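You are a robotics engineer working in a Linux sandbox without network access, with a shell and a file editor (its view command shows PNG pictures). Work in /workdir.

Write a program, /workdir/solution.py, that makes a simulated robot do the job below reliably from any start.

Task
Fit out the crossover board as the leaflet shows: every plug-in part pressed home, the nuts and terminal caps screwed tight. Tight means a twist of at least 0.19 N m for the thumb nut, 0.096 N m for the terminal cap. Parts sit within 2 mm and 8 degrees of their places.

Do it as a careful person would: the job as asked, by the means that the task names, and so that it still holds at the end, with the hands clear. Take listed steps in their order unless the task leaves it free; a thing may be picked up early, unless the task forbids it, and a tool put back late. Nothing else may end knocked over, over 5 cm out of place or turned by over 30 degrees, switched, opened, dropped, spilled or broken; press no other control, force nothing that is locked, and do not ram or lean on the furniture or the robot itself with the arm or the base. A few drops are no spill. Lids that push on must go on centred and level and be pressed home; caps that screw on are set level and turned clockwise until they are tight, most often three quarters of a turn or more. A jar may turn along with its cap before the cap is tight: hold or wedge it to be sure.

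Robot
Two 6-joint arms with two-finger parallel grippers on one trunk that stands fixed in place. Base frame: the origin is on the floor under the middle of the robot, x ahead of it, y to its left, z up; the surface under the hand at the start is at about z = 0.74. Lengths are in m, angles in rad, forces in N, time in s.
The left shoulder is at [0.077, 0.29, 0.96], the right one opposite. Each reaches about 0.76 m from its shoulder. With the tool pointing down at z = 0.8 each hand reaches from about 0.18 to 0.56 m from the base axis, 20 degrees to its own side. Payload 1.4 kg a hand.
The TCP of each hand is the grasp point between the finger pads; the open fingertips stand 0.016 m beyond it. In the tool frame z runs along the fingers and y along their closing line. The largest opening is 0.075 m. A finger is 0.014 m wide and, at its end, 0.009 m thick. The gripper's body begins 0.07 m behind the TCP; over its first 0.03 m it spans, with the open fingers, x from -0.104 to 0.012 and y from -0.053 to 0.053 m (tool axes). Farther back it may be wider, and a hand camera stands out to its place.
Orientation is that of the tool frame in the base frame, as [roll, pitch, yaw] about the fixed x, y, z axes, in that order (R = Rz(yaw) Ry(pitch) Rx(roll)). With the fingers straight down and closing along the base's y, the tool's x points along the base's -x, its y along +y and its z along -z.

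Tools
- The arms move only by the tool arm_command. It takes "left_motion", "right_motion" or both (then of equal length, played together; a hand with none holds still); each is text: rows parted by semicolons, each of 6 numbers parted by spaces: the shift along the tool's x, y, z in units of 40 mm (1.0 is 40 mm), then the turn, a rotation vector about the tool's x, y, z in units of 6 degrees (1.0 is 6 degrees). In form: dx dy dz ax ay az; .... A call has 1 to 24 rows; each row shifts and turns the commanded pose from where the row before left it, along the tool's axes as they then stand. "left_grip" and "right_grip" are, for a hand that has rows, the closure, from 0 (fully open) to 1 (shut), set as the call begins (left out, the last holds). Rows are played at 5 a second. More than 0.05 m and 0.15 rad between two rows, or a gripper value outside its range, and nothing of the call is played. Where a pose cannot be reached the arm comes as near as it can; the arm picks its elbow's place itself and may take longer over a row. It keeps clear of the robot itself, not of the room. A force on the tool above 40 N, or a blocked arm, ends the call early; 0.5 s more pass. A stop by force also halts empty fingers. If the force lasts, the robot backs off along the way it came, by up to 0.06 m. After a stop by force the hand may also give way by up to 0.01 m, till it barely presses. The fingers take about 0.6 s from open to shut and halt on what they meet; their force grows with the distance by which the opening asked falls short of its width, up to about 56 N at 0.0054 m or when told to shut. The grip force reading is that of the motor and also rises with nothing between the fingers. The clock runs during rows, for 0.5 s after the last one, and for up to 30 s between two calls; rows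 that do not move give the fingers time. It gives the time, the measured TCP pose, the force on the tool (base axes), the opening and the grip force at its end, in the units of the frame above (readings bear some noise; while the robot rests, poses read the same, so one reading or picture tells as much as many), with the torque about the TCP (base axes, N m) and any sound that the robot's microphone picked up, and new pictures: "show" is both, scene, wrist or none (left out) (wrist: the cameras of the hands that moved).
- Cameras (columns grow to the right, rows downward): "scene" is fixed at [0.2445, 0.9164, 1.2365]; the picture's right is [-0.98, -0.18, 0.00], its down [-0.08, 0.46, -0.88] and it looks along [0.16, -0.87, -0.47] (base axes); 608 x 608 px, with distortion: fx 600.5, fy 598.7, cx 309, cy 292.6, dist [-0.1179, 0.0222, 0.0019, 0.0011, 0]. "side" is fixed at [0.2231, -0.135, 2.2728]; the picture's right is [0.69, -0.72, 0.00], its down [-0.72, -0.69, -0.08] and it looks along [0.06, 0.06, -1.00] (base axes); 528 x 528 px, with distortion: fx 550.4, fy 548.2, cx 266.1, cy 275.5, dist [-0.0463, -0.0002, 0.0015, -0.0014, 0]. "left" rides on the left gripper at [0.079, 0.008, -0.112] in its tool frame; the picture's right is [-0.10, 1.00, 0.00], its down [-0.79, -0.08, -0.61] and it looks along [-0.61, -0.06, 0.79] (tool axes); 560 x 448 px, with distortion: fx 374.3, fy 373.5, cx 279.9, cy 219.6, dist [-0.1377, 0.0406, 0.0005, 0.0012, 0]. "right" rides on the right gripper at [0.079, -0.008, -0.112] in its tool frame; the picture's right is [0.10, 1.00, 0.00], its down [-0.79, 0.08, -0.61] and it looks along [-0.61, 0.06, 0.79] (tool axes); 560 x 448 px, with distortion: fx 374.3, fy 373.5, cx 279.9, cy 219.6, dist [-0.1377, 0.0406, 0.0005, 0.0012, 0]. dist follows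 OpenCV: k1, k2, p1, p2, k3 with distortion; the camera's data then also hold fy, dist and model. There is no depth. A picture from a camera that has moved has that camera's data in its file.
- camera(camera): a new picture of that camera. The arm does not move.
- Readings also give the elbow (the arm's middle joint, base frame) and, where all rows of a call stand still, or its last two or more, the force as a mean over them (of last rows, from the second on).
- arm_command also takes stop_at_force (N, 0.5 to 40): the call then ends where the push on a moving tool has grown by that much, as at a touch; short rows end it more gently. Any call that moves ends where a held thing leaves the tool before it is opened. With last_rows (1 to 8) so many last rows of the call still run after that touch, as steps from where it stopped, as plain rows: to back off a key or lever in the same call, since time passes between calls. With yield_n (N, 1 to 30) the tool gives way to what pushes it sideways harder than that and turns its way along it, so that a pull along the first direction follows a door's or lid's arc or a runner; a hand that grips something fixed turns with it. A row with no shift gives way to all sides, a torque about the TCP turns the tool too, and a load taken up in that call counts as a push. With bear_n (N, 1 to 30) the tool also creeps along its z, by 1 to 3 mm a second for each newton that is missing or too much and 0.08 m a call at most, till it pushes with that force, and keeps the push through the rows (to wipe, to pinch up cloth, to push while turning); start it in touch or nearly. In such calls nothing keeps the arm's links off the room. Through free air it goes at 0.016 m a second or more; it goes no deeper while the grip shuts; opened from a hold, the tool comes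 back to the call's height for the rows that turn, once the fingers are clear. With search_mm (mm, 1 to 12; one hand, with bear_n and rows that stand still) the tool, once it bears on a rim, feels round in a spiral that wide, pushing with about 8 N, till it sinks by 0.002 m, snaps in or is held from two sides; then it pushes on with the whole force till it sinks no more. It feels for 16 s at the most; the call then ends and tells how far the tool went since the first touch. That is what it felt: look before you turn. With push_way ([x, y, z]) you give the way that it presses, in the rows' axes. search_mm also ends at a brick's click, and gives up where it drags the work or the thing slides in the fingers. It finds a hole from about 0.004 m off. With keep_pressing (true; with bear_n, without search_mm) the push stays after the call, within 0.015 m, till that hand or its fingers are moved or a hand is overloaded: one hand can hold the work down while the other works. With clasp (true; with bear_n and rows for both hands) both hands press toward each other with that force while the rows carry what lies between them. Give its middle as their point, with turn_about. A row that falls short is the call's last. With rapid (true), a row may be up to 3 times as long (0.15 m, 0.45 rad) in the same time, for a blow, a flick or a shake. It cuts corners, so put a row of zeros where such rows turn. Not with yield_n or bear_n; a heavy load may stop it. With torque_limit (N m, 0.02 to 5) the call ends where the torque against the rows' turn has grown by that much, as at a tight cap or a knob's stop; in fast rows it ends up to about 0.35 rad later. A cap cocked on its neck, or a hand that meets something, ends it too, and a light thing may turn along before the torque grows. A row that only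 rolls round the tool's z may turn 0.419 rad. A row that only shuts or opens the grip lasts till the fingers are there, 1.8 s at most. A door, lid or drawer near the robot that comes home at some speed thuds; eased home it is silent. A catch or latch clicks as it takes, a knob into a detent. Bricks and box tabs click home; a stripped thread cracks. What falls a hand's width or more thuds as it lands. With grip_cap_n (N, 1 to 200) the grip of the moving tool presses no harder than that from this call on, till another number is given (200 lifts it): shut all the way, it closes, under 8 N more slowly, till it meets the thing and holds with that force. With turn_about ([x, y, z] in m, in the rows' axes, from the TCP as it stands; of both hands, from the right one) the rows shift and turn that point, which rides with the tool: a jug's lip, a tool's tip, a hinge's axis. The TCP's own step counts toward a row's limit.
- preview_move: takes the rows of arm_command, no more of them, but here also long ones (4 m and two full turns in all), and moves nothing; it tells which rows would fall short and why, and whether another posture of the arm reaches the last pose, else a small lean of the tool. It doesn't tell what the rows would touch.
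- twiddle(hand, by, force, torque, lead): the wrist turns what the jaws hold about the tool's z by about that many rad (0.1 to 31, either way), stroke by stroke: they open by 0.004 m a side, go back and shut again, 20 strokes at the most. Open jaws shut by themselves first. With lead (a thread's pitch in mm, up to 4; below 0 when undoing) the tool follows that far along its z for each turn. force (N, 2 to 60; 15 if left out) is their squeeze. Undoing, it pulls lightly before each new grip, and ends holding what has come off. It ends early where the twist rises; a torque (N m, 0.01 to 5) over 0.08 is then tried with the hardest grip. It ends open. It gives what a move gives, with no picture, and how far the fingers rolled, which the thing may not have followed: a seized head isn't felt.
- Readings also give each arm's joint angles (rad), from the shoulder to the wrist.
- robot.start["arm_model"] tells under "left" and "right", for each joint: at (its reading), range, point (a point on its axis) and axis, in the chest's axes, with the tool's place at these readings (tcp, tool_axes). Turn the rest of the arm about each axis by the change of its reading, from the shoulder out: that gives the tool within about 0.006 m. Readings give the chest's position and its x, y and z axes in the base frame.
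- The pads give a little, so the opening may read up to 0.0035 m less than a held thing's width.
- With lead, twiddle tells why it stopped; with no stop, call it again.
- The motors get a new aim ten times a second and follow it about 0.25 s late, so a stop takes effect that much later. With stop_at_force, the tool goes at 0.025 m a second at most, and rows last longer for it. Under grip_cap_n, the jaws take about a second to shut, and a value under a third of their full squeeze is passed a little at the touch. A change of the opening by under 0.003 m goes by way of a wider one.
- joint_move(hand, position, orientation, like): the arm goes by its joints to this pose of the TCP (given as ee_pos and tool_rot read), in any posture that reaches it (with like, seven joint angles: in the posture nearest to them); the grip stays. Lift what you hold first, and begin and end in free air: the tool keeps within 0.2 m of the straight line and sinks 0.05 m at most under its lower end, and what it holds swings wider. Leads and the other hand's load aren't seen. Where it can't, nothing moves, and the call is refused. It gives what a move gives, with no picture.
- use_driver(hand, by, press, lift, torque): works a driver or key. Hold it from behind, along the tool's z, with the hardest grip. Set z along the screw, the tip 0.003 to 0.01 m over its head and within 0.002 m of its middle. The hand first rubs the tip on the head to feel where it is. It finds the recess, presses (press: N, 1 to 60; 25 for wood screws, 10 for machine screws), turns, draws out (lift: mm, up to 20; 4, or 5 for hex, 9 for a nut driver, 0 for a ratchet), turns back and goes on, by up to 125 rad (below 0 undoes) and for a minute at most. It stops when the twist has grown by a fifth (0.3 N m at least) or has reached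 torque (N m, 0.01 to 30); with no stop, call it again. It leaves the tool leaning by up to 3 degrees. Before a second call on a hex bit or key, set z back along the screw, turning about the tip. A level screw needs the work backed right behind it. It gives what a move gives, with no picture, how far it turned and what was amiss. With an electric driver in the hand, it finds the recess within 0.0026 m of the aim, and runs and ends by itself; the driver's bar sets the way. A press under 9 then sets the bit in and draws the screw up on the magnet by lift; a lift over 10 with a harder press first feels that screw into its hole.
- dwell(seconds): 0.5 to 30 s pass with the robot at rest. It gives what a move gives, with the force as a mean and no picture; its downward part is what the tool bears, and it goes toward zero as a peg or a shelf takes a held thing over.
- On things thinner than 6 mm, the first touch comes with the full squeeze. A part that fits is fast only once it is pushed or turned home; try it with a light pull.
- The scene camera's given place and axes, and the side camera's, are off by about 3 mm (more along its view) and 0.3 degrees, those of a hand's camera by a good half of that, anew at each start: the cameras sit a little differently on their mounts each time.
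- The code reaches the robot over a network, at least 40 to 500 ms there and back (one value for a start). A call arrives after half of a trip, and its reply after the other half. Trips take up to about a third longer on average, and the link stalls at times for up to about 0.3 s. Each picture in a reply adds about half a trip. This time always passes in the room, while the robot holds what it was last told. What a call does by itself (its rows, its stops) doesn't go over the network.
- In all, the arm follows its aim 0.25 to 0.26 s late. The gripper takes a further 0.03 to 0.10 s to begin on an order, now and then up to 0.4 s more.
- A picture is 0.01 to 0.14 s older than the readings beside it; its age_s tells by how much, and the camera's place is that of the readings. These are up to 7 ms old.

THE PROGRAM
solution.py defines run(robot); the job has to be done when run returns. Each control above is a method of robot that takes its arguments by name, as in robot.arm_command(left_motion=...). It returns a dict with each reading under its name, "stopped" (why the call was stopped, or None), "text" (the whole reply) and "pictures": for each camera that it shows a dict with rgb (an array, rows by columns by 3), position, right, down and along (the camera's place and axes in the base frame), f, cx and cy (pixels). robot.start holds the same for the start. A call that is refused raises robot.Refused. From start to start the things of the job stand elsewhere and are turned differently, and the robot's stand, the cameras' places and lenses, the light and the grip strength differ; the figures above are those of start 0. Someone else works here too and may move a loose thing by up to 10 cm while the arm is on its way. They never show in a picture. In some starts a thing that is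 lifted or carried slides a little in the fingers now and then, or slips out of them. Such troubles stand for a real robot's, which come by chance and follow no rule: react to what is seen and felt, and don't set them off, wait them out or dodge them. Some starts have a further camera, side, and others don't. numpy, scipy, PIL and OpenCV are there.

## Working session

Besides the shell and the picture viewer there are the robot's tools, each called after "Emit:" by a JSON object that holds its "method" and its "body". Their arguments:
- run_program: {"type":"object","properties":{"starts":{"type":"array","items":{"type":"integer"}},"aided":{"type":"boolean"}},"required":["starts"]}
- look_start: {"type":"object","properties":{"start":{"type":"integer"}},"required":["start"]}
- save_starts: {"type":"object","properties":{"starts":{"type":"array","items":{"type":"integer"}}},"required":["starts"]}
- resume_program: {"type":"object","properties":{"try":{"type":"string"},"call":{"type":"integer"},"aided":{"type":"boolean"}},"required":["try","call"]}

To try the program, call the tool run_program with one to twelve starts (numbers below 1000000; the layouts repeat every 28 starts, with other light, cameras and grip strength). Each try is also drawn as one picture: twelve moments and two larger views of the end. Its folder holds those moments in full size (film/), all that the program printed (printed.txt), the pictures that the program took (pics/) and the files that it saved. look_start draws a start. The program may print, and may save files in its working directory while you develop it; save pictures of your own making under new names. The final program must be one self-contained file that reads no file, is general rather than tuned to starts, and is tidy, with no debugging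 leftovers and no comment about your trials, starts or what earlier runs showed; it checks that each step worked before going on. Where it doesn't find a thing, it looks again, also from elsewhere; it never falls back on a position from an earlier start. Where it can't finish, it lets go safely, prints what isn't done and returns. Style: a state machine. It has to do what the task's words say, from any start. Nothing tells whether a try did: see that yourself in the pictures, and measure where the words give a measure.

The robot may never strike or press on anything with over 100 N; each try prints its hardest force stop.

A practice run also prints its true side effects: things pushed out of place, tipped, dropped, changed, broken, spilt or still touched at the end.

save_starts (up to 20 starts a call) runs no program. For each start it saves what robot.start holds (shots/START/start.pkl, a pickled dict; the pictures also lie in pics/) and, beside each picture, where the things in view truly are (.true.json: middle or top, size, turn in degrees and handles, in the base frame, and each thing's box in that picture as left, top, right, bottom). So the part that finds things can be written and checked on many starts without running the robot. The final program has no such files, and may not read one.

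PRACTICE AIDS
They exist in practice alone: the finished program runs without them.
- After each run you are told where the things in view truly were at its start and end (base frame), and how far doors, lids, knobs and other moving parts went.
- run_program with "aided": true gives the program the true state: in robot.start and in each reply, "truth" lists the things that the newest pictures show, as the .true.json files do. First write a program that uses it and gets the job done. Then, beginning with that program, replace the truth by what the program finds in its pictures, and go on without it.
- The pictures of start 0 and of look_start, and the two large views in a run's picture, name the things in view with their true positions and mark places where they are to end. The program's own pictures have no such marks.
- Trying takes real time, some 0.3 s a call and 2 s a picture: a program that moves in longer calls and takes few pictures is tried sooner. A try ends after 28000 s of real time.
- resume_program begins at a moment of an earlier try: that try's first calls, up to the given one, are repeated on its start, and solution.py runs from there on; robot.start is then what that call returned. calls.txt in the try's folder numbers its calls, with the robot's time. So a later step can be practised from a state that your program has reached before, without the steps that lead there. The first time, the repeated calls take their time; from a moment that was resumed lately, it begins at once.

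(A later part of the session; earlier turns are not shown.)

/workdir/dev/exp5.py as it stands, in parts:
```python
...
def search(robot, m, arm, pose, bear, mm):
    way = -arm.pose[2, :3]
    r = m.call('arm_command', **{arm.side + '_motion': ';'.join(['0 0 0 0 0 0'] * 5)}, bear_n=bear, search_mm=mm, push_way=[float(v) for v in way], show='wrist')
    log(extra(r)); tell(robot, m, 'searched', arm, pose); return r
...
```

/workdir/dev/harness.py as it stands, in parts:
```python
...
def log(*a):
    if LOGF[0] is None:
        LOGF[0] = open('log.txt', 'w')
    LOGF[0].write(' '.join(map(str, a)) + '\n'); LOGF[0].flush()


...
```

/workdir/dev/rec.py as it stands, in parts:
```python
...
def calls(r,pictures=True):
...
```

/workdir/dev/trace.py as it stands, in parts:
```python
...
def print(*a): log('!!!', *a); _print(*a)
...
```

```bash
cd /workdir; cat src/n_main.py dev/harness.py dev/trace.py dev/only.py dev/hold.py dev/build.py dev/ed.py
```

```text
from m_fit import *
from collections import Counter
from enum import Enum, auto


# --------------------------------------------------------- the state machine

class State(Enum):
    FIND_BOARD = auto()
    CHOOSE = auto()
    LOCATE = auto()
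    SEARCH = auto()
    PICK = auto()
    EXAMINE = auto()
    DECIDE = auto()
    SET_DOWN = auto()
    FIT = auto()
    TIGHTEN = auto()
    RECOVER = auto()
    REVIEW = auto()
    FINISH = auto()
    END = auto()


MOST_FAILURES = 12


class Job:
    """Fits out the board place by place. Each state is a method of the same name that returns the next state."""

    def __init__(self, robot):
        self.rig = Fitter(robot)
        self.done, self.failures = set(), Counter()
        self.place = self.part = self.last_seen = None
        self.passes = self.reviews = 0

    def run(self):
        state = State.FIND_BOARD
        while state is not State.END:
            state = self.step(state)

    def step(self, state):
        try:
            return getattr(self, state.name.lower())()
        except Trouble as trouble:
            print(f'{state.name}: {trouble}')
            self.failures[self.place] += 1
            if self.part:
                self.part.failures += 1
            return State.RECOVER if self.failures[self.place] < MOST_FAILURES + 4 else State.FINISH

    def find_board(self):
        rig = self.rig
        views = rig.survey(BENCH, rig.find_board())
        rig.find_leaflet(views, 0)
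        rig.take_stock(BENCH, views)
        return State.CHOOSE

    def choose(self):
        """Go on with the first open place in the leaflet's order; a nut needs its coil."""
        self.part = None
        for self.place in PLACES:
            below = [place for place in PLACES if (place.x, place.y) == (self.place.x, self.place.y) and place.z < self.place.z]
            if self.place not in self.done and self.failures[self.place] < MOST_FAILURES and self.done.issuperset(below):
                return State.TIGHTEN if self.rig.filled(self.place) else State.LOCATE
        self.place = None
        return State.REVIEW

    def locate(self):
        rig, kind = self.rig, self.place.kind
        parts = [part for part in rig.loose() if part.kind is kind or (kind in LOOKALIKES and part.kind in LOOKALIKES and not part.sure)]
        if not parts:
            return State.SEARCH
        self.part = part = min(parts, key=lambda part: (part.kind is not kind, part.failures, -part.score))
        if not rig.inspect(part):
            rig.parts.remove(part)
            rig.mistaken.append((part.kind, part.pose[:3, 3]))
            self.last_seen = part.pose[:3, 3]
            return State.SEARCH
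        if part.kind is not kind:
            part.sure = True
            return State.LOCATE
        off = (part.pose - self.place.pose)[:3, 3]
        if norm(off[:2]) > 2 or part.pose[2, 2] < 0.99 or off[2] > (self.place.lift - 2 if kind.torque else 2):
            return State.PICK
        part.place, part.rough = self.place, False
        if not kind.torque:
            self.done.add(self.place)
        return State.CHOOSE

    def search(self):
        """Look around where a part was last seen, or else over the whole bench."""
        rig, area = self.rig, BENCH
        if self.last_seen is None:
            rig.mistaken.clear()
        else:
            area = np.clip(self.last_seen[:2] + [[-140], [140]], *BENCH)
        self.failures[self.place] += 1 if self.last_seen is not None else 2
        self.last_seen = None
        rig.take_stock(area, rig.survey(area))
        return State.CHOOSE

    def pick(self):
        """Take the part up; if it cannot be reached, move the nearest one away."""
        rig, self.passes = self.rig, 0
        way = rig.best_way(self.part, self.place)
        start = way[0] if way else rig.best_shift(self.part)
        if start is None:
            middle = self.part.pose[:3, 3]
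            others = [part for part in rig.loose() if part is not self.part and norm(part.pose[:3, 3] - middle) < 90]
            self.part = min(others, key=lambda part: norm(part.pose[:3, 3] - middle) + 30 * part.failures, default=None)
            start = self.part and rig.inspect(self.part) and rig.best_shift(self.part)
        if not start:
            raise Trouble(f'the {self.place.kind.name} cannot be reached')
        support = rig.pick_up(start[0], self.part, start[1])
        if not way:
            return State.SET_DOWN
        return State.EXAMINE if support < 0.45 or (self.part.kind.pitch and not self.part.pins_known) else State.DECIDE

    def examine(self):
        self.rig.examine(self.rig.holder)
        return State.DECIDE

    def decide(self):
        """Fit the part from the present grasp if that will do; else pass it to the other hand, or lay it aside."""
        rig, arm, part = self.rig, self.rig.holder, self.part
        most = max(4 - self.passes, 0) if part.kind.pitch or not part.upright else 0
        way = rig.plan_way(self.place, {arm: Grasps(part.kind, inv(part.in_hand)[None])}, min(most, 3))[0]
        if way is None:
            return State.SET_DOWN
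        if len(way) == 1:
            return State.FIT
        self.passes += 1
        rig.hand_over(arm, way[1][1])
        return State.DECIDE

    def set_down(self):
        self.failures[self.place] += 1
        self.rig.lay_aside(self.rig.holder, self.place)
        return State.CHOOSE

    def fit(self):
        self.check(self.rig.put_in(self.rig.holder, self.place))
        if not self.place.kind.torque:
            self.done.add(self.place)
        return State.CHOOSE

    def tighten(self):
        self.part = part = self.rig.filled(self.place)
        if self.failures[self.place]:
            self.check(*self.rig.look_closely(part.pose[:3, 3], 2))
        self.check(self.rig.screw_down(part))
        self.done.add(self.place)
        return State.CHOOSE

    def check(self, *views):
        if not self.rig.confirm(self.part, views):
            self.reopen(self.part)
            raise Trouble(f'the {self.part.kind.name} does not sit as it should')

    def recover(self):
        """Get the hands clear, and find out what they still hold."""
        rig = self.rig
        rig.call('dwell', seconds=0.6)
        for arm in rig.arms:
            if arm.has_lost_load:
                rig.parts.remove(arm.load)
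                arm.load, self.last_seen = None, arm.pose[:3, 3]
        for arm in rig.arms:
            if arm.clear_opening is not None:
                rig.withdraw(arm)
        if rig.leaflet is None or not rig.parts and not self.place:
            return State.FIND_BOARD
        if not rig.holder:
            return State.CHOOSE if self.last_seen is None else State.SEARCH
        return State.SET_DOWN if self.part.kind is not self.place.kind or self.part.failures % 4 == 0 else State.EXAMINE

    def review(self):
        """Look the board over, and give each place that is still open another chance."""
        rig, self.reviews = self.rig, self.reviews + 1
        if self.reviews > 2:
            return State.FINISH
        for y in (100, 0, -100):
            views = rig.look_closely(np.array([0, y, 15]), 2)
            for part in [part for part in rig.parts if part.place in self.done and abs(np.clip(part.place.y, -100, 100) - y) <= 50]:
                if not rig.confirm(part, views):
                    print(f'REVIEW: the {part.kind.name} is not in its place')
                    self.reopen(part)
        self.failures.clear()
        return State.FINISH if self.done.issuperset(PLACES) else State.CHOOSE

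    def reopen(self, part):
        self.done.discard(part.place)
        part.place, part.rough = None, True

    def finish(self):
        rig = self.rig
        try:
            rig.travel({arm: PARKED[arm.side] for arm in rig.arms})
        except Trouble as trouble:
            print(f'The arms could not be parked: {trouble}')
        for place in PLACES:
            if place not in self.done:
                print(f'Not done: the {place.kind.name} at x = {place.x} mm, y = {place.y} mm on the board')
        return State.END


def run(robot):
    Job(robot).run()
import pickle
import time
import traceback
import sys
import numpy as np
np.set_printoptions(precision=2, suppress=True, linewidth=200)
LOGF = [None]


def log(*a):
    if LOGF[0] is None:
        LOGF[0] = open('log.txt', 'w')
    LOGF[0].write(' '.join(map(str, a)) + '\n'); LOGF[0].flush()


class Recorder:
    """Passes calls on to the robot and records them (pictures lie in pics/)."""

    def __init__(self, robot):
        self._robot = robot
        self.start = robot.start
        self.Refused = robot.Refused
        self.count = 0
        self.last = robot.start
        self._file = open('calls.pkl', 'wb')
        self._save('start', {}, robot.start)

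    def _save(self, name, args, reply):
        if isinstance(reply, dict):
            reply = dict(reply)
            reply['pictures'] = {k: {a: b for a, b in p.items() if a != 'rgb'} for k, p in reply.get('pictures', {}).items()}
        pickle.dump((name, args, reply), self._file)
        self._file.flush()

    def __getattr__(self, name):
        def call(**args):
            try:
                reply = getattr(self._robot, name)(**args)
            except self._robot.Refused as e:
                self._save(name, args, 'REFUSED ' + str(e))
                log('REFUSED', name, e)
                raise
            self.count += 1
            for side, picture in reply.get('pictures', {}).items(): picture['seq'] = (self.count, side)
            self.last = reply
            self._save(name, args, reply)
            return reply
        return call
def _wrap(cls, name, after=None, before=None):
    old = getattr(cls, name)
    def new(self, *a, **k):
        note = before(self, *a, **k) if before else None
        out = old(self, *a, **k)
        if after: after(self, out, note, *a, **k)
        return out
    setattr(cls, name, new)
def _at(m): return f'#{m.robot.count}'
def _r(x, n=1): return np.round(np.array(x, float), n).tolist()
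def _step(j, state):
    log(f'{_at(j.rig)} t{getattr(j.rig, "clock", 0):.0f} cpu{time.process_time():.0f} {state.name}', j.place.kind.name if j.place and state.name in ('LOCATE', 'TIGHTEN', 'SEARCH') else '') if state.name != 'CHOOSE' else 0
_wrap(Job, 'step', before=_step)
def _call(m, out, note, *a, **k):
    m.clock = out['clock']; m.reply = out
    x = [l.strip() for l in out['text'].splitlines() if 'heard' in l or 'out of reach' in l]
    if x or (out['stopped'] and 'torque grew' not in out['stopped']): log('   ', _at(m), x, out['stopped'] or '')
_wrap(Rig, 'call', _call)
_wrap(Looker, 'take_stock', lambda m, o, n, area, v: log('    stock', len(v), [(p.kind.name[:6], _r(p.pose[:2, 3], 0), _r(p.score)) for p in m.loose() if np.all((p.pose[:2, 3] > area[0]) & (p.pose[:2, 3] < area[1]))]))
_wrap(Looker, 'measure', lambda m, o, n, p, v, l: log('    measure', p.kind.name, len(v), o, _r(p.pose[:3, 3]), 'up', _r(p.pose[2, :3], 2), 'score', _r(p.score - 1, 2), 'rough' * bool(p.rough), 'pins' * bool(p.pins_known)))
_wrap(Handler, 'refit', lambda m, o, n, kind, view, pose, *a: log('    refit', _at(m), _r(o[1], 2), _r(show(inv(pose) @ o[0]))))
_wrap(Handler, 'pick_up', before=lambda m, arm, p, g: log('    pick', arm.side, 'closing', _r(g[:3, 1], 2), 'z', _r(g[:3, 2], 2), 'at', _r(g[:3, 3]), 'down', _r((p.pose @ g)[2, 2], 2)))
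_wrap(Handler, 'take', lambda m, o, n, arm, p, w, *a: log('    took', _at(m), arm.side, _r(w), _r(arm.opening)))
_wrap(Handler, 'hand_over', before=lambda m, arm, g: log('    pass', 'closing', _r(g[:3, 1], 2), 'z', _r(g[:3, 2], 2), 'at', _r(g[:3, 3])))
_wrap(Handler, 'examine', lambda m, o, n, arm: log('    examined', _r(show(inv(n) @ arm.load.in_hand))), lambda m, arm: arm.load.in_hand)
_wrap(Handler, 'lay_aside', lambda m, o, n, *a: log('    laid', _r(n.pose[:3, 3])), lambda m, arm, pl: arm.load)
def _settle(m, o, n, arm, pose):
    if norm(o) > 1.5: log('    settle', _at(m), _r(o))
_wrap(Rig, 'settle', _settle)
def _true(m, kind, pose):
    T = m.robot.last.get('truth') or []
    base = m.calibration.arms['base']
    middle = apply(pose, np.array([0, 0, -4.0 * bool(kind.pitch)]))
    T = [(apply(base, 1000 * np.array(t['centre'])) - middle, t) for t in T if t['name'] == kind.name]
    if not T: return ''
    d, t = min(T, key=lambda e: norm(e[0]))
    yaw = wrap(t['yaw'] + np.arctan2(base[1, 0], base[0, 0]) / DEG - np.arctan2(pose[1, 1], pose[0, 1]) / DEG, 180)
    return f"TRUE {_r(d)} yaw {yaw:.0f} tilt {t['tilt']} vs {np.arccos(np.clip(pose[2, 2], -1, 1)) / DEG:.0f}"
def _td(m, o, n, arm, pose, spot, *a):
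    off, z = m.offset(arm, pose); log('    touch', _at(m), 'aim', _r(spot * [1, 1, 57.3]), 'got', _r(off * [1, 1, 57.3]), 'z', _r(z), _true(m, arm.load.kind, arm.pose @ arm.load.in_hand))
_HOLDS = open('holds.pkl', 'wb')
def _ch(m, o, n, arm, view, *a):
    pickle.dump(dict(n=m.robot.count, side=arm.side, kind=arm.load.kind.name, prior=n, post=arm.load.in_hand, tool=arm.pose, view=view.pose, mount=arm.mount, opening=arm.opening, args=a, support=o, base=m.calibration.arms['base'], truth=m.robot.last.get('truth'), seq=getattr(view, 'seq', None), hands=[(h.pose, h.opening) for h in view.hands]), _HOLDS); _HOLDS.flush()
    log('      hold', _true(m, arm.load.kind, arm.pose @ arm.load.in_hand))
_wrap(Handler, 'check_hold', _ch, lambda m, arm, *a: arm.load.in_hand)
def _vw(m, o, n, arm, picture): o.seq = picture.get('seq')
_wrap(Rig, 'view', _vw)
_wrap(Rig, 'anchor', before=lambda m, arm: arm.adrift and log('    anchor', _at(m), arm.side, _r(arm.slack * 1e3, 0)))
def _rp(m, o, n, paths, *a, **k):
    for arm, path in paths.items():
        miss = norm((forward(arm.joints) - forward(path[-1]))[:3, 3])
        if miss > 6: log('    short', _at(m), arm.side, _r(miss), _r(arm.slack * 1e3, 0))
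_wrap(Mover, 'run_paths', _rp)
_wrap(Fitter, 'touch_down', _td)
def _ph(m, o, n, arm, pose):
    off, z = m.offset(arm, pose); log('      press', o, _r(off * [1, 1, 57.3]), 'z', _r(z), _true(m, arm.load.kind, arm.pose @ arm.load.in_hand))
_wrap(Fitter, 'press_home', _ph)
def _lg(m, arm):
    pl = min(PLACES, key=lambda p: norm(p.pose[:3, 3] - (arm.pose @ arm.load.in_hand)[:3, 3]))
    log('    release', arm.side, 'off', _r((arm.pose @ arm.load.in_hand)[:3, 3] - pl.pose[:3, 3]), 'tool x', _r(arm.pose[:3, 0], 2), 'z', _r(arm.pose[:3, 2], 2))
_wrap(Handler, 'let_go', before=_lg)
def _sw(m, o, n, arm, pose, grasp, a, b, **k):
    if o['stopped'] or (b < a and (k.get('push') or k.get('speed'))): log('    swing', _at(m), arm.side, _r((a - b) / DEG), 'got', _r(m.swung(arm, pose, grasp) / DEG), 'z', _r(pose[2, 3]), 'tilt', _r(grasp[2, 2], 2), 'op', _r(arm.opening), 'stopped' * bool(o['stopped']))
_wrap(Fitter, 'swing', _sw)
def _wr(m, o, n, arm, pose, grasp, span, torque): log('      wrench', _at(m), o, _r(torque, 2), 'F', _r(arm.squeeze))
_wrap(Fitter, 'wrench', _wr)
def _seen(m, o, n, part, views):
    solids = BOARD + m.things(part)
    pose, s, _ = fit_part(part.kind, views, part.pose, spread_along(np.eye(4), [1, 1, 3], [1, 1, 2]), solids)
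    log('    seen', part.kind.name[:6], o, len(views), _r(s, 2), _r(likeness(part.kind, pose, views, solids), 2), _r(pose[:3, 3] - part.pose[:3, 3]), 'h', _r(part.pose[2, 3] - part.place.pose[2, 3]), _true(m, part.kind, part.pose))
_wrap(Looker, 'is_seated', _seen)
def _hover(m, o, n, arm, view, solids): m.learned = o
_wrap(Rig, 'learn', _hover)
_wrap(Fitter, 'find_way_in', before=lambda m, arm, place, pose: log('    hover', arm.side, 'learned', m.learned, 'trim', _r(show(arm.trim)), 'tool z', _r(arm.pose[:3, 2], 2)))
def show(T): v = untwist(T); return np.r_[v[:3], v[3:] / DEG]
_print = print
def print(*a): log('!!!', *a); _print(*a)
def run(robot):
    job = Job(Recorder(robot))
    try: job.run()
    except Exception: log(traceback.format_exc()); _print('CRASH')
    import resource; log('end', job.rig.robot.count, job.rig.clock, time.process_time(), resource.getrusage(resource.RUSAGE_SELF).ru_maxrss // 1024, 'MB')
_init = Job.__init__
def _only(j, robot):
    _init(j, robot)
    j.done |= {p for k, p in enumerate(PLACES) if not (k < 4 or p.kind is CAN)}
Job.__init__ = _only
Job.review = lambda j: State.FINISH
import sys;sys.path[:0]=['/workdir/dev','/workdir/src']
from rec import calls,load
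from n_main import *
import pickle
np.set_printoptions(precision=1,suppress=True,linewidth=200)
NAMED={k.name:k for k in KINDS}
def holds(run,kinds=None):
    C=calls(run);C=[c for c in C if isinstance(c[2],dict)];f=open(f'/workdir/runs/{run}/holds.pkl','rb');out=[]
    while True:
        try: h=pickle.load(f)
        except EOFError: break
        h['kind']=NAMED[h['kind']];h['run']=run
        if kinds and h['kind'] not in kinds: continue
        h['pic']=C[h['seq'][0]][2]['pictures'][h['seq'][1]];out.append(h)
    return out,C
def view_of(h):
    v=View(load(h['pic']),h['view']);v.free=hand_mask(v,h['mount'],h['opening']+2);v.hands=[Hand(*x) for x in h['hands']];return v
def crop(v,c,kind=None,poses=(),half=36,n=300):
    s=v.scale(c);uv=v.project(c);k=n/(2*half*s)
    M=np.array([[k,0,n/2-k*uv[0]],[0,k,n/2-k*uv[1]]]);im=cv2.warpAffine(v.rgb,M,(n,n),flags=cv2.INTER_CUBIC)[...,::-1].copy()
    for pose,col in zip(poses,((255,0,255),(0,255,0),(0,255,255))):
        st,seen=part_outline(kind,apply(inv(pose),v.eye));pts=apply(pose,st);seen=seen.copy();seen[seen]=v.in_sight(pts[seen],())
        P=list(pts[seen][::2])+(list(apply(pose,pin_strokes(kind).reshape(-1,3))[::2]) if kind.pitch else [])
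        for p in v.project(np.array(P))*k+M[:,2]: cv2.circle(im,tuple(p.round().astype(int)),1,col,-1)
    return im
def sheet(ims,name,cols=4):
    ims=ims+[0*ims[0]]*(-len(ims)%cols)
    cv2.imwrite(name,np.vstack([np.hstack(ims[i:i+cols]) for i in range(0,len(ims),cols)]))
if __name__=='__main__':
    ims=[]
    for run in sys.argv[2:]:
        for h in holds(run,[k for k in KINDS if sys.argv[1] in k.name])[0]:
            v=view_of(h);P=h['tool']@h['post'];im=crop(v,P[:3,3],h['kind'],[P]);cv2.putText(im,f"{run[9:]} #{h['n']} {h['support']:.2f}",(3,14),0,0.5,(0,255,255),1);ims.append(im)
    sheet(ims[:20],'/workdir/dev/t.png',5)
import sys,re,glob,os
os.chdir('/workdir')
files=sorted(glob.glob('src/[a-z]_*.py'))
args=sys.argv[1:]
upto=[a for a in args if len(a)==1]
if upto: files=[f for f in files if f[4]<=upto[0]]
extra=[a for a in args if len(a)>1]
parts=[];imports=[]
head=open('src/head.txt').read() if os.path.exists('src/head.txt') else ''
for f in files+extra:
    body=[]
    for line in open(f).read().splitlines():
        if re.match(r'from ([a-z]_\w+|harness) import \*',line): continue
        if re.match(r'(import|from) ',line):
            if line not in imports: imports.append(line)
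            continue
        body.append(line)
    parts.append('\n'.join(body).strip('\n'))
std=[l for l in imports if not re.search('numpy|cv2|scipy',l)];ext=[l for l in imports if l not in std]
key=lambda l:(l.startswith('from'),l)
open('solution.py','w').write(head+'\n'.join(sorted(std,key=key))+'\n\n'+'\n'.join(sorted(ext,key=key))+'\n\n'+'\n\n\n'.join(parts)+'\n')
compile(open('solution.py').read(),'solution.py','exec')
print(len(open('solution.py').read().splitlines()),'lines')
def sub(f,a,b,n=1):
    f='/workdir/'+(f if '/' in f else 'src/'+f)
    s=open(f).read(); assert s.count(a)==n,(f,a,s.count(a))
    open(f,'w').write(s.replace(a,b))
def between(f,a,b,new):
    f='/workdir/'+(f if '/' in f else 'src/'+f)
    s=open(f).read(); i=s.index(a); j=s.index(b,i+1) if b else len(s)
    open(f,'w').write(s[:i]+new+s[j:])
```

```bash
cd /workdir; ls runs | tail -20; for s in 23 5; do echo == $s; awk '/LOCATE can/{f=1} f' runs/027_start$s/log.txt | cut -c1-170 | head -120; done
```

```text
018_start14
019_start14
020_start14
021_start14
022_start14
023_start14
024_start14
024_start2
024_start23
024_start26
024_start3
024_start9
025_start0
026_start0
027_start14
027_start2
027_start23
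027_start26
027_start3
027_start5
== 23
#178 t519 cpu18 LOCATE can capacitor
    anchor #178 left [3.0, -10.0, -1.0, 1.0, 1.0, 3.0]
    measure can capacitor 2 True [45.3, 469.5, -5.6] up [0.56, 0.83, -0.01] score 1.54 rough 
    measure can capacitor 3 True [45.4, 469.6, -6.5] up [-0.98, 0.21, -0.01] score 1.57  
#182 t529 cpu19 PICK 
    pick left closing [0.21, 0.98, 0.0] z [0.96, -0.2, 0.2] at [-9.7, 2.1, -8.1] down -0.98
    refit #183 0.75 [-0.1, -0.1, 0.9, 0.4, 0.3, -0.0]
    took #190 left [22.0, 22.0] 20.4
    refit #191 0.75 [-0.4, -0.1, 0.4, 0.7, 0.9, -0.0]
      hold TRUE [-13.4, 5.4, 2.4] yaw 1 tilt 90 vs 92
#191 t549 cpu21 EXAMINE 
    short #192 right 6.4 [6.0, -5.0, 1.0, -0.0, 4.0, 3.0]
    refit #192 0.72 [-1.3, 0.9, -0.7, 0.0, -6.1, -0.0]
    refit #193 0.76 [0.0, -0.1, 0.1, 0.3, 0.0, -0.0]
      hold TRUE [-7.8, 8.8, 0.8] yaw 1 tilt 84 vs 86
    refit #195 0.78 [-2.3, 0.4, -1.0, 0.8, -1.1, -0.1]
    refit #196 0.8 [0.1, 0.1, -0.0, 0.5, 0.3, -0.0]
      hold TRUE [-5.1, 7.6, 2.2] yaw 3 tilt 143 vs 145
    refit #197 0.7 [-0.6, 0.1, -1.1, -0.9, -0.8, 0.0]
    refit #198 0.76 [-0.1, -0.0, 0.0, -0.0, -0.0, -0.0]
      hold TRUE [-7.9, 9.4, 2.0] yaw 3 tilt 118 vs 119
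    examined [0.0, 0.0, 0.1, 0.6, -1.0, 156.5]
#198 t566 cpu22 DECIDE 
    pass closing [0.17, -0.98, 0.0] z [-0.2, -0.04, -0.98] at [0.3, 0.1, 20.7]
    refit #202 0.81 [-0.0, 0.0, 0.0, 0.2, 0.1, 0.0]
      hold TRUE [-1.9, 9.2, 1.1] yaw 16 tilt 50 vs 53
    refit #202 0.59 [0.4, -1.5, -1.4, -2.2, -0.9, 3.4]
!!! DECIDE: the fingers have missed the can capacitor
#208 t594 cpu23 RECOVER 
#211 t598 cpu23 EXAMINE 
    refit #213 0.75 [2.6, 0.7, -0.4, 1.7, 4.6, -0.0]
    refit #214 0.8 [-0.1, -0.1, 0.1, -0.1, 0.1, 0.0]
      hold TRUE [-6.6, 8.5, 1.3] yaw 18 tilt 54 vs 56
    refit #217 0.62 [7.1, 2.5, -8.3, 4.1, -10.8, 1.5]
    refit #218 0.8 [-0.0, 0.0, 0.0, 0.2, -0.0, 0.0]
      hold TRUE [-2.3, 9.9, 2.2] yaw -32 tilt 121 vs 122
    refit #220 0.77 [2.0, 0.2, -1.0, -3.0, 3.7, 0.1]
    refit #221 0.78 [0.1, 0.1, -0.1, -0.2, 0.1, 0.0]
      hold TRUE [-5.5, 7.0, 2.2] yaw -19 tilt 147 vs 149
    examined [-0.0, 0.0, 0.1, -0.0, 0.2, 16.4]
#221 t620 cpu23 DECIDE 
    pass closing [-0.0, -1.0, 0.0] z [-0.21, 0.0, -0.98] at [0.3, -0.0, 20.7]
    refit #225 0.79 [-0.1, 0.1, 0.0, 0.1, -0.1, -0.0]
      hold TRUE [-1.0, 9.4, 2.0] yaw 7 tilt 50 vs 53
    refit #225 0.66 [0.2, -2.5, -0.0, -1.3, 3.7, 0.6]
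    settle #229 [-0.5, 0.5, 1.4]
    settle #233 [-0.1, 0.5, 2.4]
!!! DECIDE: the fingers have missed the can capacitor
#234 t650 cpu24 RECOVER 
#237 t654 cpu24 EXAMINE 
    refit #238 0.68 [1.7, -0.9, -2.0, -0.8, 2.0, 0.0]
    refit #239 0.75 [-0.1, -0.1, 0.1, -0.1, -0.1, -0.0]
      hold TRUE [-7.7, 9.3, 0.9] yaw 5 tilt 73 vs 75
    refit #240 0.77 [2.4, 0.6, -0.3, 1.5, 1.2, 0.1]
    refit #241 0.81 [-0.0, -0.0, 0.1, -0.0, 0.1, -0.0]
      hold TRUE [-6.3, 9.9, 1.9] yaw -4 tilt 109 vs 110
    refit #244 0.63 [1.0, 4.2, -14.6, -0.1, -15.3, 0.9]
    refit #245 0.78 [-0.1, -0.1, -0.0, -0.1, -0.0, -0.0]
      hold TRUE [-3.2, 7.9, 2.8] yaw -4 tilt 144 vs 146
    examined [-0.2, -0.2, 0.1, -0.1, 0.4, 175.3]
#245 t671 cpu25 DECIDE 
    pass closing [0.0, 1.0, 0.0] z [0.21, -0.0, -0.98] at [-0.3, 0.0, 20.7]
    short #248 right 6.1 [-2.0, -5.0, 3.0, 6.0, -17.0, 3.0]
    refit #250 0.8 [1.0, -0.0, -0.5, -0.4, 2.4, -0.0]
      hold TRUE [-2.7, 6.0, -0.4] yaw 9 tilt 53 vs 55
    refit #250 0.68 [1.5, -0.1, 0.3, -0.1, -0.7, 0.0]
    settle #254 [0.6, 0.2, 1.4]
    took #258 right [22.0, 22.0] 19.9
    refit #260 0.69 [0.9, -0.1, -0.9, 0.3, 3.8, -0.0]
      hold TRUE [-1.6, 7.1, 1.7] yaw 9 tilt 53 vs 58
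#260 t703 cpu26 DECIDE 
#260 t703 cpu26 FIT 
    refit #262 0.67 [-0.2, 0.3, -0.8, -0.7, -5.9, -1.2]
      hold TRUE [-6.3, 6.5, 3.3] yaw 14 tilt 5 vs 6
    hover right learned True trim [0.4, -0.2, 0.4, 0.1, 0.1, 0.0] tool z [0.27, -0.01, -0.96]
    touch #263 aim [0.0, 0.0, 0.0] got [0.1, -2.3, 0.1] z 4.2 TRUE [-5.5, 7.5, 4.2] yaw 14 tilt 1 vs 0
      press False [0.3, -2.3, 0.1] z 4.0 TRUE [-5.8, 7.4, 4.4] yaw 14 tilt 1 vs 0
    touch #266 aim [-0.1, 0.9, -0.4] got [-0.1, -2.3, -0.4] z 4.0 TRUE [-5.4, 7.5, 4.5] yaw 13 tilt 0 vs 1
    touch #267 aim [-0.1, 2.0, -0.4] got [-1.8, 0.3, -0.5] z 3.9 TRUE [-5.7, 6.8, 4.5] yaw 14 tilt 1 vs 0
      press False [-0.7, -0.4, -0.5] z 3.8 TRUE [-6.8, 7.5, 4.6] yaw 14 tilt 1 vs 0
    touch #270 aim [0.8, 1.7, -0.3] got [-0.3, -0.5, -0.1] z 3.8 TRUE [-6.2, 7.6, 4.6] yaw 14 tilt 2 vs 0
      press False [-0.8, -0.2, -0.1] z 3.6 TRUE [-4.7, 7.3, 4.8] yaw 14 tilt 2 vs 0
    touch #273 aim [1.6, 2.4, 0.3] got [-0.4, -0.1, 0.2] z 3.8 TRUE [-6.0, 7.3, 4.6] yaw 14 tilt 1 vs 0
      press False [-0.8, 0.6, 0.3] z 3.7 TRUE [-4.6, 6.5, 4.7] yaw 14 tilt 1 vs 0
    touch #276 aim [2.2, 2.5, 0.5] got [1.4, 0.4, 0.6] z 3.9 TRUE [-4.9, 7.8, 4.5] yaw 14 tilt 1 vs 0
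      press False [1.3, 0.7, 0.6] z 3.9 TRUE [-4.8, 7.5, 4.5] yaw 13 tilt 2 vs 0
    touch #279 aim [1.3, 3.2, 0.6] got [0.7, 1.6, 0.4] z 4.1 TRUE [-4.2, 6.5, 4.3] yaw 14 tilt 2 vs 0
      press False [1.6, 0.8, 0.3] z 3.6 TRUE [-5.1, 7.4, 4.8] yaw 14 tilt 1 vs 0
    touch #282 aim [1.3, 1.6, 1.9] got [-0.5, -0.2, 2.2] z 3.9 TRUE [-5.0, 7.3, 4.5] yaw 14 tilt 1 vs 0
      press False [-0.4, -0.3, 2.1] z 3.7 TRUE [-5.1, 7.5, 4.8] yaw 14 tilt 1 vs 1
    touch #285 aim [2.3, 1.6, -2.2] got [1.2, 0.2, -2.2] z 3.8 TRUE [-4.7, 7.0, 4.7] yaw 13 tilt 1 vs 0
      press False [1.1, -0.3, -3.0] z 2.6 TRUE [-5.5, 7.5, 4.8] yaw 14 tilt 1 vs 0
    touch #288 aim [0.9, 2.5, 0.7] got [0.1, -0.2, 1.0] z 3.9 TRUE [-5.6, 7.3, 4.5] yaw 14 tilt 1 vs 0
      press False [0.1, -0.6, 1.0] z 3.7 TRUE [-5.6, 7.7, 4.8] yaw 14 tilt 1 vs 0
    touch #291 aim [0.6, 3.4, 0.1] got [0.4, 0.7, 0.1] z 3.8 TRUE [-5.9, 7.5, 4.6] yaw 14 tilt 1 vs 0
      press False [0.7, 0.6, -0.1] z 3.2 TRUE [-6.2, 7.6, 4.2] yaw 13 tilt 1 vs 0
    touch #294 aim [1.5, 1.7, 1.4] got [0.3, -0.5, 1.6] z 3.9 TRUE [-5.7, 7.7, 4.5] yaw 14 tilt 1 vs 0
      press False [-0.0, -0.2, 1.7] z 3.6 TRUE [-5.5, 7.3, 4.8] yaw 13 tilt 1 vs 0
    touch #297 aim [0.2, 3.4, -0.4] got [0.4, 1.1, -0.5] z 3.9 TRUE [-5.9, 7.1, 4.6] yaw 14 tilt 0 vs 0
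      press False [0.6, 1.0, -0.7] z 3.6 TRUE [-6.1, 7.2, 3.8] yaw 14 tilt 0 vs 1
    touch #300 aim [-0.6, 0.9, 1.8] got [-0.1, -0.7, 1.9] z 4.0 TRUE [-5.4, 7.9, 4.4] yaw 13 tilt 1 vs 0
      press False [-0.8, -0.4, 1.9] z 3.5 TRUE [-4.7, 7.6, 4.9] yaw 13 tilt 1 vs 0
!!! FIT: the can capacitor does not go in
#302 t809 cpu27 RECOVER 
#304 t812 cpu27 EXAMINE 
    refit #305 0.79 [-1.2, 0.1, 2.7, 2.0, 0.4, 0.0]
    refit #306 0.74 [1.4, -0.0, -0.2, 0.2, 3.6, 0.0]
      hold TRUE [-9.2, 6.2, 1.6] yaw 17 tilt 45 vs 44
    refit #307 0.78 [-4.0, 1.5, 2.0, 2.5, -4.6, -6.4]
    refit #308 0.66 [0.5, 0.1, -0.5, 0.1, 1.4, 0.0]
      hold TRUE [-6.4, 2.8, -0.4] yaw 9 tilt 55 vs 49
    examined [1.9, 0.1, -0.7, 0.7, 5.0, 11.2]
#308 t821 cpu27 DECIDE 
#308 t821 cpu27 FIT 
    refit #310 0.58 [0.4, -0.3, -0.9, 0.5, 2.4, 0.0]
      hold TRUE [-8.3, 7.3, 4.9] yaw 2 tilt 5 vs 3
    hover right learned True trim [0.3, -0.1, -0.0, 0.1, 0.0, 0.0] tool z [0.25, -0.05, -0.97]
    touch #311 aim [0.0, 0.0, 0.0] got [-0.2, -0.8, -0.2] z 2.6 TRUE [-7.4, 7.9, 4.9] yaw 2 tilt 10 vs 0
    #313 ['heard: snap'] 
      press True [0.5, -0.7, -1.1] z -4.4 TRUE [-8.0, 7.8, 5.8] yaw 2 tilt 10 vs 0
== 5
#162 t494 cpu17 LOCATE can capacitor
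    anchor #162 left [5.0, -13.0, 3.0, 1.0, 2.0, 10.0]
    measure can capacitor 2 True [136.6, 418.7, -3.9] up [0.85, 0.53, 0.02] score 1.55  
#165 t501 cpu17 PICK 
    pick left closing [0.53, -0.85, 0.0] z [-0.84, -0.52, 0.17] at [10.2, 6.4, -8.2] down -0.98
    refit #166 0.72 [-0.3, -0.0, -0.9, -0.4, -0.2, -0.0]
    settle #172 [1.9, 0.3, 3.6]
    took #173 left [22.0, 22.0] 20.2
    refit #174 0.76 [-0.7, -0.5, 0.4, 2.0, -3.7, -0.0]
      hold TRUE [11.6, -14.4, -0.1] yaw -3 tilt 90 vs 93
#174 t517 cpu18 EXAMINE 
    refit #175 0.78 [0.1, -1.0, 0.3, -0.4, 5.1, -0.1]
    refit #176 0.78 [-0.3, -0.3, 0.2, 0.2, -0.7, -0.0]
      hold TRUE [7.0, -8.5, 0.3] yaw -12 tilt 117 vs 118
    refit #178 0.8 [1.0, -0.4, 1.0, -0.6, 1.0, -0.1]
    refit #179 0.79 [0.1, 0.3, -0.1, -0.5, 0.1, 0.0]
      hold TRUE [7.1, -8.1, 0.3] yaw -6 tilt 151 vs 154
    examined [-0.2, -0.0, 0.1, -0.3, -0.6, 10.4]
#179 t529 cpu18 DECIDE 
    pass closing [0.34, -0.94, 0.0] z [0.0, 0.0, -1.0] at [0.0, 0.0, 21.3]
    refit #183 0.8 [-0.1, -0.0, 0.5, -0.4, 1.1, -0.0]
      hold TRUE [3.9, -8.7, -0.0] yaw -9 tilt 38 vs 40
    refit #183 0.68 [0.6, -0.0, 0.1, -0.2, 0.6, 0.0]
    took #190 right [22.0, 22.0] 19.0
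    refit #192 0.84 [-1.2, -0.1, 0.3, -1.0, 2.7, 0.0]
      hold TRUE [2.9, -8.0, 0.3] yaw -8 tilt 37 vs 36
#192 t554 cpu19 DECIDE 
#192 t554 cpu19 FIT 
    refit #194 0.83 [0.1, -0.2, 0.0, 0.1, 0.2, 0.0]
      hold TRUE [2.4, -7.8, 0.8] yaw -10 tilt 1 vs 0
    hover right learned True trim [-0.4, 0.1, -0.1, -0.0, 0.0, 0.0] tool z [-0.05, -0.02, -1.0]
    touch #195 aim [0.0, 0.0, 0.0] got [-0.2, 2.3, 0.0] z 6.6 TRUE [1.9, -7.7, 1.8] yaw -10 tilt 1 vs 0
      press False [-0.2, 2.8, -0.1] z 6.6 TRUE [1.9, -8.2, 1.8] yaw -10 tilt 1 vs 1
    touch #198 aim [-0.0, -1.4, 0.3] got [1.0, 1.5, -0.1] z 6.6 TRUE [2.1, -8.5, 1.8] yaw -10 tilt 2 vs 0
      press False [1.3, 2.3, -0.1] z 6.6 TRUE [1.3, -8.7, 1.8] yaw -10 tilt 1 vs 0
    touch #201 aim [-0.6, -2.3, 0.5] got [-1.4, 1.1, 0.5] z 6.1 TRUE [1.8, -8.0, 1.3] yaw -11 tilt 1 vs 0
      press False [-0.7, 1.1, 0.9] z 5.8 TRUE [1.4, -7.9, 1.6] yaw -10 tilt 1 vs 0
    touch #204 aim [0.0, -2.9, 0.5] got [-0.8, 0.6, 0.8] z 6.5 TRUE [1.4, -8.4, 1.9] yaw -10 tilt 1 vs 0
      press False [-0.5, 1.4, 1.7] z 5.7 TRUE [1.6, -7.6, 1.7] yaw -10 tilt 1 vs 1
    touch #207 aim [0.5, -3.7, 1.2] got [-0.1, 0.2, 1.7] z 6.0 TRUE [2.0, -8.8, 1.4] yaw -10 tilt 1 vs 0
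      press False [-0.3, 0.8, 2.6] z 5.3 TRUE [1.8, -8.2, 2.1] yaw -10 tilt 0 vs 1
    touch #210 aim [1.1, -4.1, 1.3] got [0.0, -0.4, 1.7] z 5.9 TRUE [2.1, -9.4, 1.5] yaw -10 tilt 1 vs 1
      press False [-0.3, 0.6, 2.7] z 5.4 TRUE [1.7, -8.4, 2.0] yaw -10 tilt 0 vs 1
    touch #213 aim [1.8, -4.1, -0.8] got [-0.1, -0.7, 0.3] z 5.7 TRUE [2.1, -8.7, 1.7] yaw -11 tilt 1 vs 1
      press False [-0.3, 0.5, 1.6] z 5.3 TRUE [1.7, -8.5, 2.1] yaw -10 tilt 0 vs 1
    touch #216 aim [2.4, -3.9, -1.2] got [0.2, -0.8, -0.1] z 5.8 TRUE [2.3, -8.8, 1.6] yaw -10 tilt 1 vs 1
      press False [0.1, 0.5, 1.0] z 5.6 TRUE [2.2, -7.5, 1.8] yaw -10 tilt 1 vs 1
    touch #219 aim [2.8, -3.7, -1.3] got [0.1, -0.8, -0.3] z 5.9 TRUE [2.2, -8.8, 1.6] yaw -10 tilt 1 vs 1
      press False [-0.2, 0.5, 0.5] z 5.4 TRUE [1.8, -7.5, 2.0] yaw -10 tilt 1 vs 1
    touch #222 aim [3.4, -2.8, -1.8] got [1.1, -0.2, -0.6] z 5.5 TRUE [3.2, -8.2, 1.9] yaw -11 tilt 1 vs 1
      press False [0.3, 0.6, 0.4] z 5.7 TRUE [2.3, -8.4, 1.7] yaw -11 tilt 1 vs 2
    touch #225 aim [0.4, -3.8, -4.3] got [-0.5, -0.4, -2.8] z 5.8 TRUE [1.7, -8.4, 1.6] yaw -10 tilt 1 vs 0
      press False [-0.3, 0.3, -1.4] z 5.8 TRUE [1.8, -8.7, 1.6] yaw -10 tilt 0 vs 1
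    touch #228 aim [-0.6, -3.2, -1.0] got [-0.8, 0.1, -1.0] z 6.1 TRUE [1.3, -7.9, 1.3] yaw -10 tilt 1 vs 0
      press False [-0.4, 0.8, -0.0] z 5.6 TRUE [1.7, -8.3, 1.8] yaw -10 tilt 0 vs 1
    touch #231 aim [2.7, -3.4, -5.1] got [0.4, -0.5, -3.7] z 5.6 TRUE [2.5, -8.5, 1.8] yaw -11 tilt 1 vs 1
      press False [-0.0, 0.4, -2.4] z 6.2 TRUE [2.0, -7.6, 1.3] yaw -10 tilt 1 vs 2
    touch #234 aim [3.5, -3.2, -5.5] got [0.2, -0.8, -4.1] z 6.0 TRUE [2.3, -8.7, 1.5] yaw -10 tilt 1 vs 1
      press False [0.1, 0.2, -2.8] z 5.9 TRUE [2.2, -7.8, 1.5] yaw -10 tilt 1 vs 2
!!! FIT: the can capacitor does not go in
#236 t662 cpu20 RECOVER 
#238 t665 cpu20 EXAMINE 
    short #240 right 7.3 [8.0, 9.0, -13.0, -7.0, 2.0, 9.0]
    refit #240 0.73 [0.9, -0.3, 0.1, -0.4, 1.7, -0.1]
    refit #241 0.85 [-0.3, -0.1, -0.2, 0.1, 0.4, -0.0]
      hold TRUE [2.3, -8.3, -0.5] yaw -3 tilt 80 vs 81
    refit #242 0.7 [-0.8, 0.1, 0.4, 0.8, 1.6, -0.1]
    refit #243 0.87 [-0.1, -0.1, -0.3, -0.2, 0.2, 0.0]
      hold TRUE [5.0, -8.9, 0.7] yaw -18 tilt 74 vs 74
    refit #245 0.66 [-0.4, 0.7, 0.8, -0.4, 1.1, -0.1]
    refit #246 0.88 [-0.2, -0.1, -0.4, -0.0, -0.2, 0.0]
      hold TRUE [2.7, -8.3, -0.2] yaw -36 tilt 79 vs 79
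    examined [-0.6, -0.3, -0.9, 0.5, 0.2, 163.8]
#246 t683 cpu20 DECIDE 
#246 t683 cpu20 FIT 
    refit #248 0.84 [0.0, -0.2, -0.1, -0.2, 0.1, 0.0]
      hold TRUE [1.8, -8.0, 1.7] yaw 5 tilt 2 vs 0
    hover right learned True trim [-0.2, 0.1, 0.2, -0.0, 0.0, 0.0] tool z [-0.05, -0.04, -1.0]
    touch #249 aim [0.0, 0.0, 0.0] got [-1.4, -2.6, 0.0] z 5.4 TRUE [1.4, -8.1, 3.0] yaw 6 tilt 1 vs 0
    touch #250 aim [0.6, 1.1, -0.5] got [-0.9, -0.9, -0.7] z 5.4 TRUE [0.9, -7.8, 3.0] yaw 6 tilt 1 vs 0
      press False [-1.3, -1.3, -0.7] z 5.6 TRUE [1.4, -7.4, 2.8] yaw 6 tilt 1 vs 0
    touch #253 aim [1.2, 2.0, -0.4] got [-0.4, -0.5, -0.5] z 5.4 TRUE [1.4, -8.2, 3.1] yaw 5 tilt 2 vs 0
      press False [0.4, -0.5, -1.2] z 4.4 TRUE [1.6, -8.2, 3.1] yaw 5 tilt 0 vs 1
    touch #256 aim [1.8, 2.4, -1.5] got [0.5, 0.4, -1.9] z 5.2 TRUE [1.5, -9.1, 3.2] yaw 6 tilt 1 vs 0
      press False [0.4, -0.2, -3.4] z 4.3 TRUE [1.6, -7.5, 3.2] yaw 5 tilt 1 vs 1
    touch #259 aim [1.9, 1.9, 0.9] got [0.5, -0.1, 0.1] z 4.7 TRUE [1.6, -8.6, 2.7] yaw 5 tilt 1 vs 0
      press False [0.8, 0.3, -1.4] z 4.2 TRUE [1.2, -8.0, 3.3] yaw 4 tilt 1 vs 1
    touch #262 aim [0.5, 2.6, 3.6] got [1.0, 0.2, 2.6] z 5.0 TRUE [1.0, -7.9, 2.5] yaw 4 tilt 1 vs 0
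      press False [0.5, 0.0, 1.0] z 4.2 TRUE [1.4, -7.7, 3.2] yaw 4 tilt 1 vs 1
    touch #265 aim [-1.0, 2.9, 0.1] got [-2.7, 1.8, -0.5] z 5.3 TRUE [1.8, -8.5, 3.2] yaw 4 tilt 2 vs 0
    touch #266 aim [-0.4, 2.3, -0.1] got [-1.8, 2.1, -0.2] z 5.5 TRUE [1.9, -8.7, 3.0] yaw 4 tilt 2 vs 0
      press False [-2.5, 1.8, -0.2] z 5.3 TRUE [2.5, -8.5, 3.1] yaw 4 tilt 1 vs 1
    touch #269 aim [0.4, 1.4, -2.4] got [-0.9, 0.0, -2.6] z 5.3 TRUE [1.0, -8.7, 3.1] yaw 4 tilt 2 vs 0
      press False [-1.3, 0.0, -2.8] z 5.2 TRUE [1.3, -8.7, 3.2] yaw 5 tilt 1 vs 1
    touch #272 aim [0.9, 2.8, -0.8] got [0.7, -0.0, -1.0] z 5.9 TRUE [1.3, -8.7, 2.5] yaw 4 tilt 1 vs 0
      press False [0.9, -0.4, -1.9] z 4.3 TRUE [1.1, -8.4, 3.2] yaw 4 tilt 1 vs 1
    touch #275 aim [0.4, 3.6, -0.8] got [0.9, 0.7, -1.1] z 5.2 TRUE [1.1, -8.4, 3.3] yaw 4 tilt 1 vs 0
      press False [1.0, 0.1, -2.1] z 4.1 TRUE [1.0, -7.8, 3.3] yaw 4 tilt 1 vs 0
    touch #278 aim [0.2, 0.7, -0.4] got [0.5, 0.4, -1.5] z 4.3 TRUE [1.6, -8.1, 3.1] yaw 3 tilt 1 vs 0
      press False [0.6, -0.1, -2.3] z 4.1 TRUE [1.4, -7.7, 2.4] yaw 4 tilt 1 vs 0
    touch #281 aim [0.0, -0.4, -0.0] got [0.2, 0.1, -1.3] z 4.1 TRUE [1.8, -7.9, 2.4] yaw 4 tilt 1 vs 1
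      press False [0.4, -0.2, -2.4] z 3.7 TRUE [1.6, -7.5, 2.7] yaw 3 tilt 0 vs 1
    touch #284 aim [-0.0, -1.3, 0.3] got [-0.1, -4.2, 0.5] z 5.4 TRUE [1.0, -8.5, 3.0] yaw 3 tilt 1 vs 0
      press False [-0.3, -4.6, 0.3] z 5.3 TRUE [1.3, -8.1, 3.1] yaw 4 tilt 1 vs 0
!!! FIT: the can capacitor does not go in
#286 t784 cpu21 RECOVER 
#288 t788 cpu21 EXAMINE 
    refit #289 0.82 [-0.7, -0.4, 2.0, -1.9, 1.6, 0.0]
    refit #290 0.75 [0.6, 0.5, -0.7, -3.0, 3.9, 0.0]
      hold TRUE [8.1, -9.6, 1.9] yaw -1 tilt 58 vs 61
    refit #291 0.76 [-1.1, 0.8, 1.6, 3.0, -1.9, 0.0]
    refit #292 0.79 [0.5, 0.5, -0.9, 0.4, -0.2, -0.0]
      hold TRUE [5.6, -11.2, 1.7] yaw 5 tilt 50 vs 49
    examined [1.1, 0.9, -1.7, -2.5, 3.8, 1.7]
#292 t796 cpu21 DECIDE 
#292 t796 cpu22 FIT 
    refit #294 0.69 [-0.0, 0.1, -0.6, -2.8, 3.8, 0.0]
      hold TRUE [1.0, -8.5, 3.6] yaw 2 tilt 3 vs 5
    hover right learned True trim [0.0, 1.7, 0.5, -0.0, 0.0, -0.1] tool z [0.02, 0.01, -1.0]
    touch #295 aim [0.0, 0.0, 0.0] got [-3.3, -2.8, -0.1] z 3.5 TRUE [1.2, -10.7, 4.6] yaw 2 tilt 7 vs 1
```

```bash
cd /workdir; cat dev/rec.py; cat > dev/t61.py <<'E'
import sys;sys.path[:0]=['/workdir/dev','/workdir/src']
from rec import calls
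C=calls('027_start5')
C=[c for c in C if isinstance(c[2],dict)]
for k in (194,195,197,250,252,len(C)-1):
    print(k,C[k][0],[t for t in C[k][2].get('truth',[]) if 'can' in t['name']])
print([t for t in C[252][2]['truth'] if 'board' in t['name']])
print([t['name'] for t in C[252][2]['truth']])
E
python dev/t61.py; tail -12 runs/027_start5/log.txt | cut -c1-170
```

```text
import pickle,glob,cv2,os,numpy as np
def rundir(r):
    g=glob.glob(f'/workdir/runs/{r}');return g[0]
def calls(r,pictures=True):
    d=rundir(r);out=[];f=open(d+'/calls.pkl','rb')
    while True:
        try: out.append(pickle.load(f))
        except EOFError: break
    if pictures:
        files={}
        for p in sorted(glob.glob(d+'/pics/*.png'),key=lambda p:int(os.path.basename(p).split('_')[0])): files.setdefault(p[:-4].rsplit('_',1)[1],[]).append(p)
        for n,a,rep in out:
            if isinstance(rep,dict):
                for k,p in rep['pictures'].items(): p['file']=files[k].pop(0)
    return out
def load(p):
    p=dict(p);p['rgb']=cv2.imread(p['file'])[...,::-1].copy();return p
194 camera [{'name': 'can capacitor', 'centre': [0.441, -0.117, 0.798], 'size': [0.022, 0.022, 0.04], 'yaw': 81.0, 'tilt': 1, 'foot_top_z': [0.778, 0.819]}]
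195 arm_command [{'name': 'can capacitor', 'centre': [0.44, -0.117, 0.785], 'size': [0.022, 0.022, 0.04], 'yaw': 81.0, 'tilt': 1, 'foot_top_z': [0.764, 0.805]}]
197 arm_command [{'name': 'can capacitor', 'centre': [0.44, -0.118, 0.785], 'size': [0.022, 0.022, 0.04], 'yaw': 81.0, 'tilt': 1, 'foot_top_z': [0.765, 0.805]}]
250 arm_command [{'name': 'can capacitor', 'centre': [0.438, -0.116, 0.785], 'size': [0.022, 0.022, 0.04], 'yaw': 96.0, 'tilt': 1, 'foot_top_z': [0.764, 0.805]}]
252 arm_command [{'name': 'can capacitor', 'centre': [0.438, -0.116, 0.785], 'size': [0.022, 0.022, 0.04], 'yaw': 96.0, 'tilt': 1, 'foot_top_z': [0.765, 0.805]}]
311 arm_command [{'name': 'can capacitor', 'centre': [0.439, -0.116, 0.778], 'size': [0.022, 0.022, 0.04], 'yaw': 90.0, 'tilt': 5, 'foot_top_z': [0.757, 0.799]}]
[]
['large coil', 'medium coil', 'small coil', 'film capacitor', 'box capacitor', 'film capacitor', 'can capacitor', 'cement resistor', 'power resistor', 'cement resistor', 'tweeter fuse', 'link plug', 'load plug', 'thumb nut', 'thumb nut', 'thumb nut']
    touch #299 aim [1.7, 2.4, 1.1] got [0.4, -1.6, 0.9] z 3.6 TRUE [1.5, -11.0, 4.6] yaw 2 tilt 8 vs 0
      press False [0.2, -2.4, 0.9] z 3.3 TRUE [1.7, -10.2, 4.9] yaw 2 tilt 8 vs 0
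    touch #302 aim [1.4, 3.5, -0.4] got [1.1, -1.4, -0.8] z 3.5 TRUE [1.8, -10.2, 4.7] yaw 2 tilt 8 vs 0
      press False [1.3, -2.2, -0.8] z 3.4 TRUE [1.6, -9.4, 4.8] yaw 2 tilt 8 vs 0
    touch #305 aim [0.8, 4.4, -0.3] got [-1.4, 0.1, -0.8] z 3.3 TRUE [1.3, -10.6, 4.9] yaw 2 tilt 7 vs 1
    #306 ['heard: snap'] 
      press True [-0.8, 0.9, -1.6] z -3.6 TRUE [0.8, -9.5, 4.8] yaw 1 tilt 7 vs 1
    release right off [-0.7, 0.6, -3.6] tool x [-0.84, -0.53, -0.11] z [0.08, 0.07, -0.99]
    seen can ca True 1 0.63 0.37 [0.5, -0.2, -1.4] h 0.0 TRUE [1.0, -8.6, 1.2] yaw -1 tilt 5 vs 0
#310 t840 cpu22 REVIEW 
#310 t840 cpu22 FINISH 
end 311 843.8 21.81911305 341 MB
```

```bash
cd /workdir; grep -h "seen" runs/027_start5/log.txt | cut -c1-150; cat > dev/t62.py <<'E'
import re,glob,sys,collections
out=collections.defaultdict(list)
for f in sorted(glob.glob('/workdir/runs/%s*/log.txt'%sys.argv[1])):
    kind=None;n=p=0
    for l in open(f):
        m=re.search(r'LOCATE (.*)',l)
        if m: kind=m.group(1).strip()
        if ' hover ' in l: n=p=0
        if ' touch ' in l: n+=1
        if ' press ' in l: p+=1
        if 'press True' in l: out[kind].append(n)
        if 'does not go in' in l: out[kind].append('X')
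for k,v in out.items(): print(k,v)
E
python dev/t62.py 02[456]
```

```text
    seen large  True 1 0.65 0.91 [-0.3, 0.2, 0.8] h 0.0 TRUE [4.1, -10.2, -0.1] yaw -50 tilt 0 vs 0
    seen medium True 1 0.76 0.67 [0.5, 0.0, 1.0] h 0.0 TRUE [4.2, -11.2, 0.1] yaw 56 tilt 0 vs 0
    seen small  True 1 0.7 0.78 [-0.3, -0.4, 0.3] h 0.0 TRUE [0.8, -10.1, 0.4] yaw 77 tilt 0 vs 0
    seen thumb  True 1 0.75 0.72 [0.0, 0.1, 0.4] h 5.1 TRUE [5.2, -10.1, 0.8] yaw 36 tilt 0 vs 0
    seen thumb  True 1 0.69 0.82 [-0.0, 0.2, -0.0] h 0.0 TRUE [5.3, -9.6, -0.2] yaw -78 tilt 0 vs 0
    seen can ca True 1 0.63 0.37 [0.5, -0.2, -1.4] h 0.0 TRUE [1.0, -8.6, 1.2] yaw -1 tilt 5 vs 0
film capacitor [1, 1, 1, 2, 2, 1, 2, 1, 2, 2, 1, 1]
box capacitor [1, 1, 3, 2, 1, 1]
can capacitor [1, 1, 'X', 2, 'X', 'X', 'X', 6, 12, 11, 2]
link plug [2, 1, 1, 1, 2, 2]
cement resistor [4, 3, 4, 1, 1, 4, 1, 1, 1, 1, 1, 'X', 2]
power resistor [1, 2, 1, 2, 2, 2]
tweeter fuse [1, 2, 1, 1, 1, 2]
load plug [1, 1, 1, 1, 1, 3]
```

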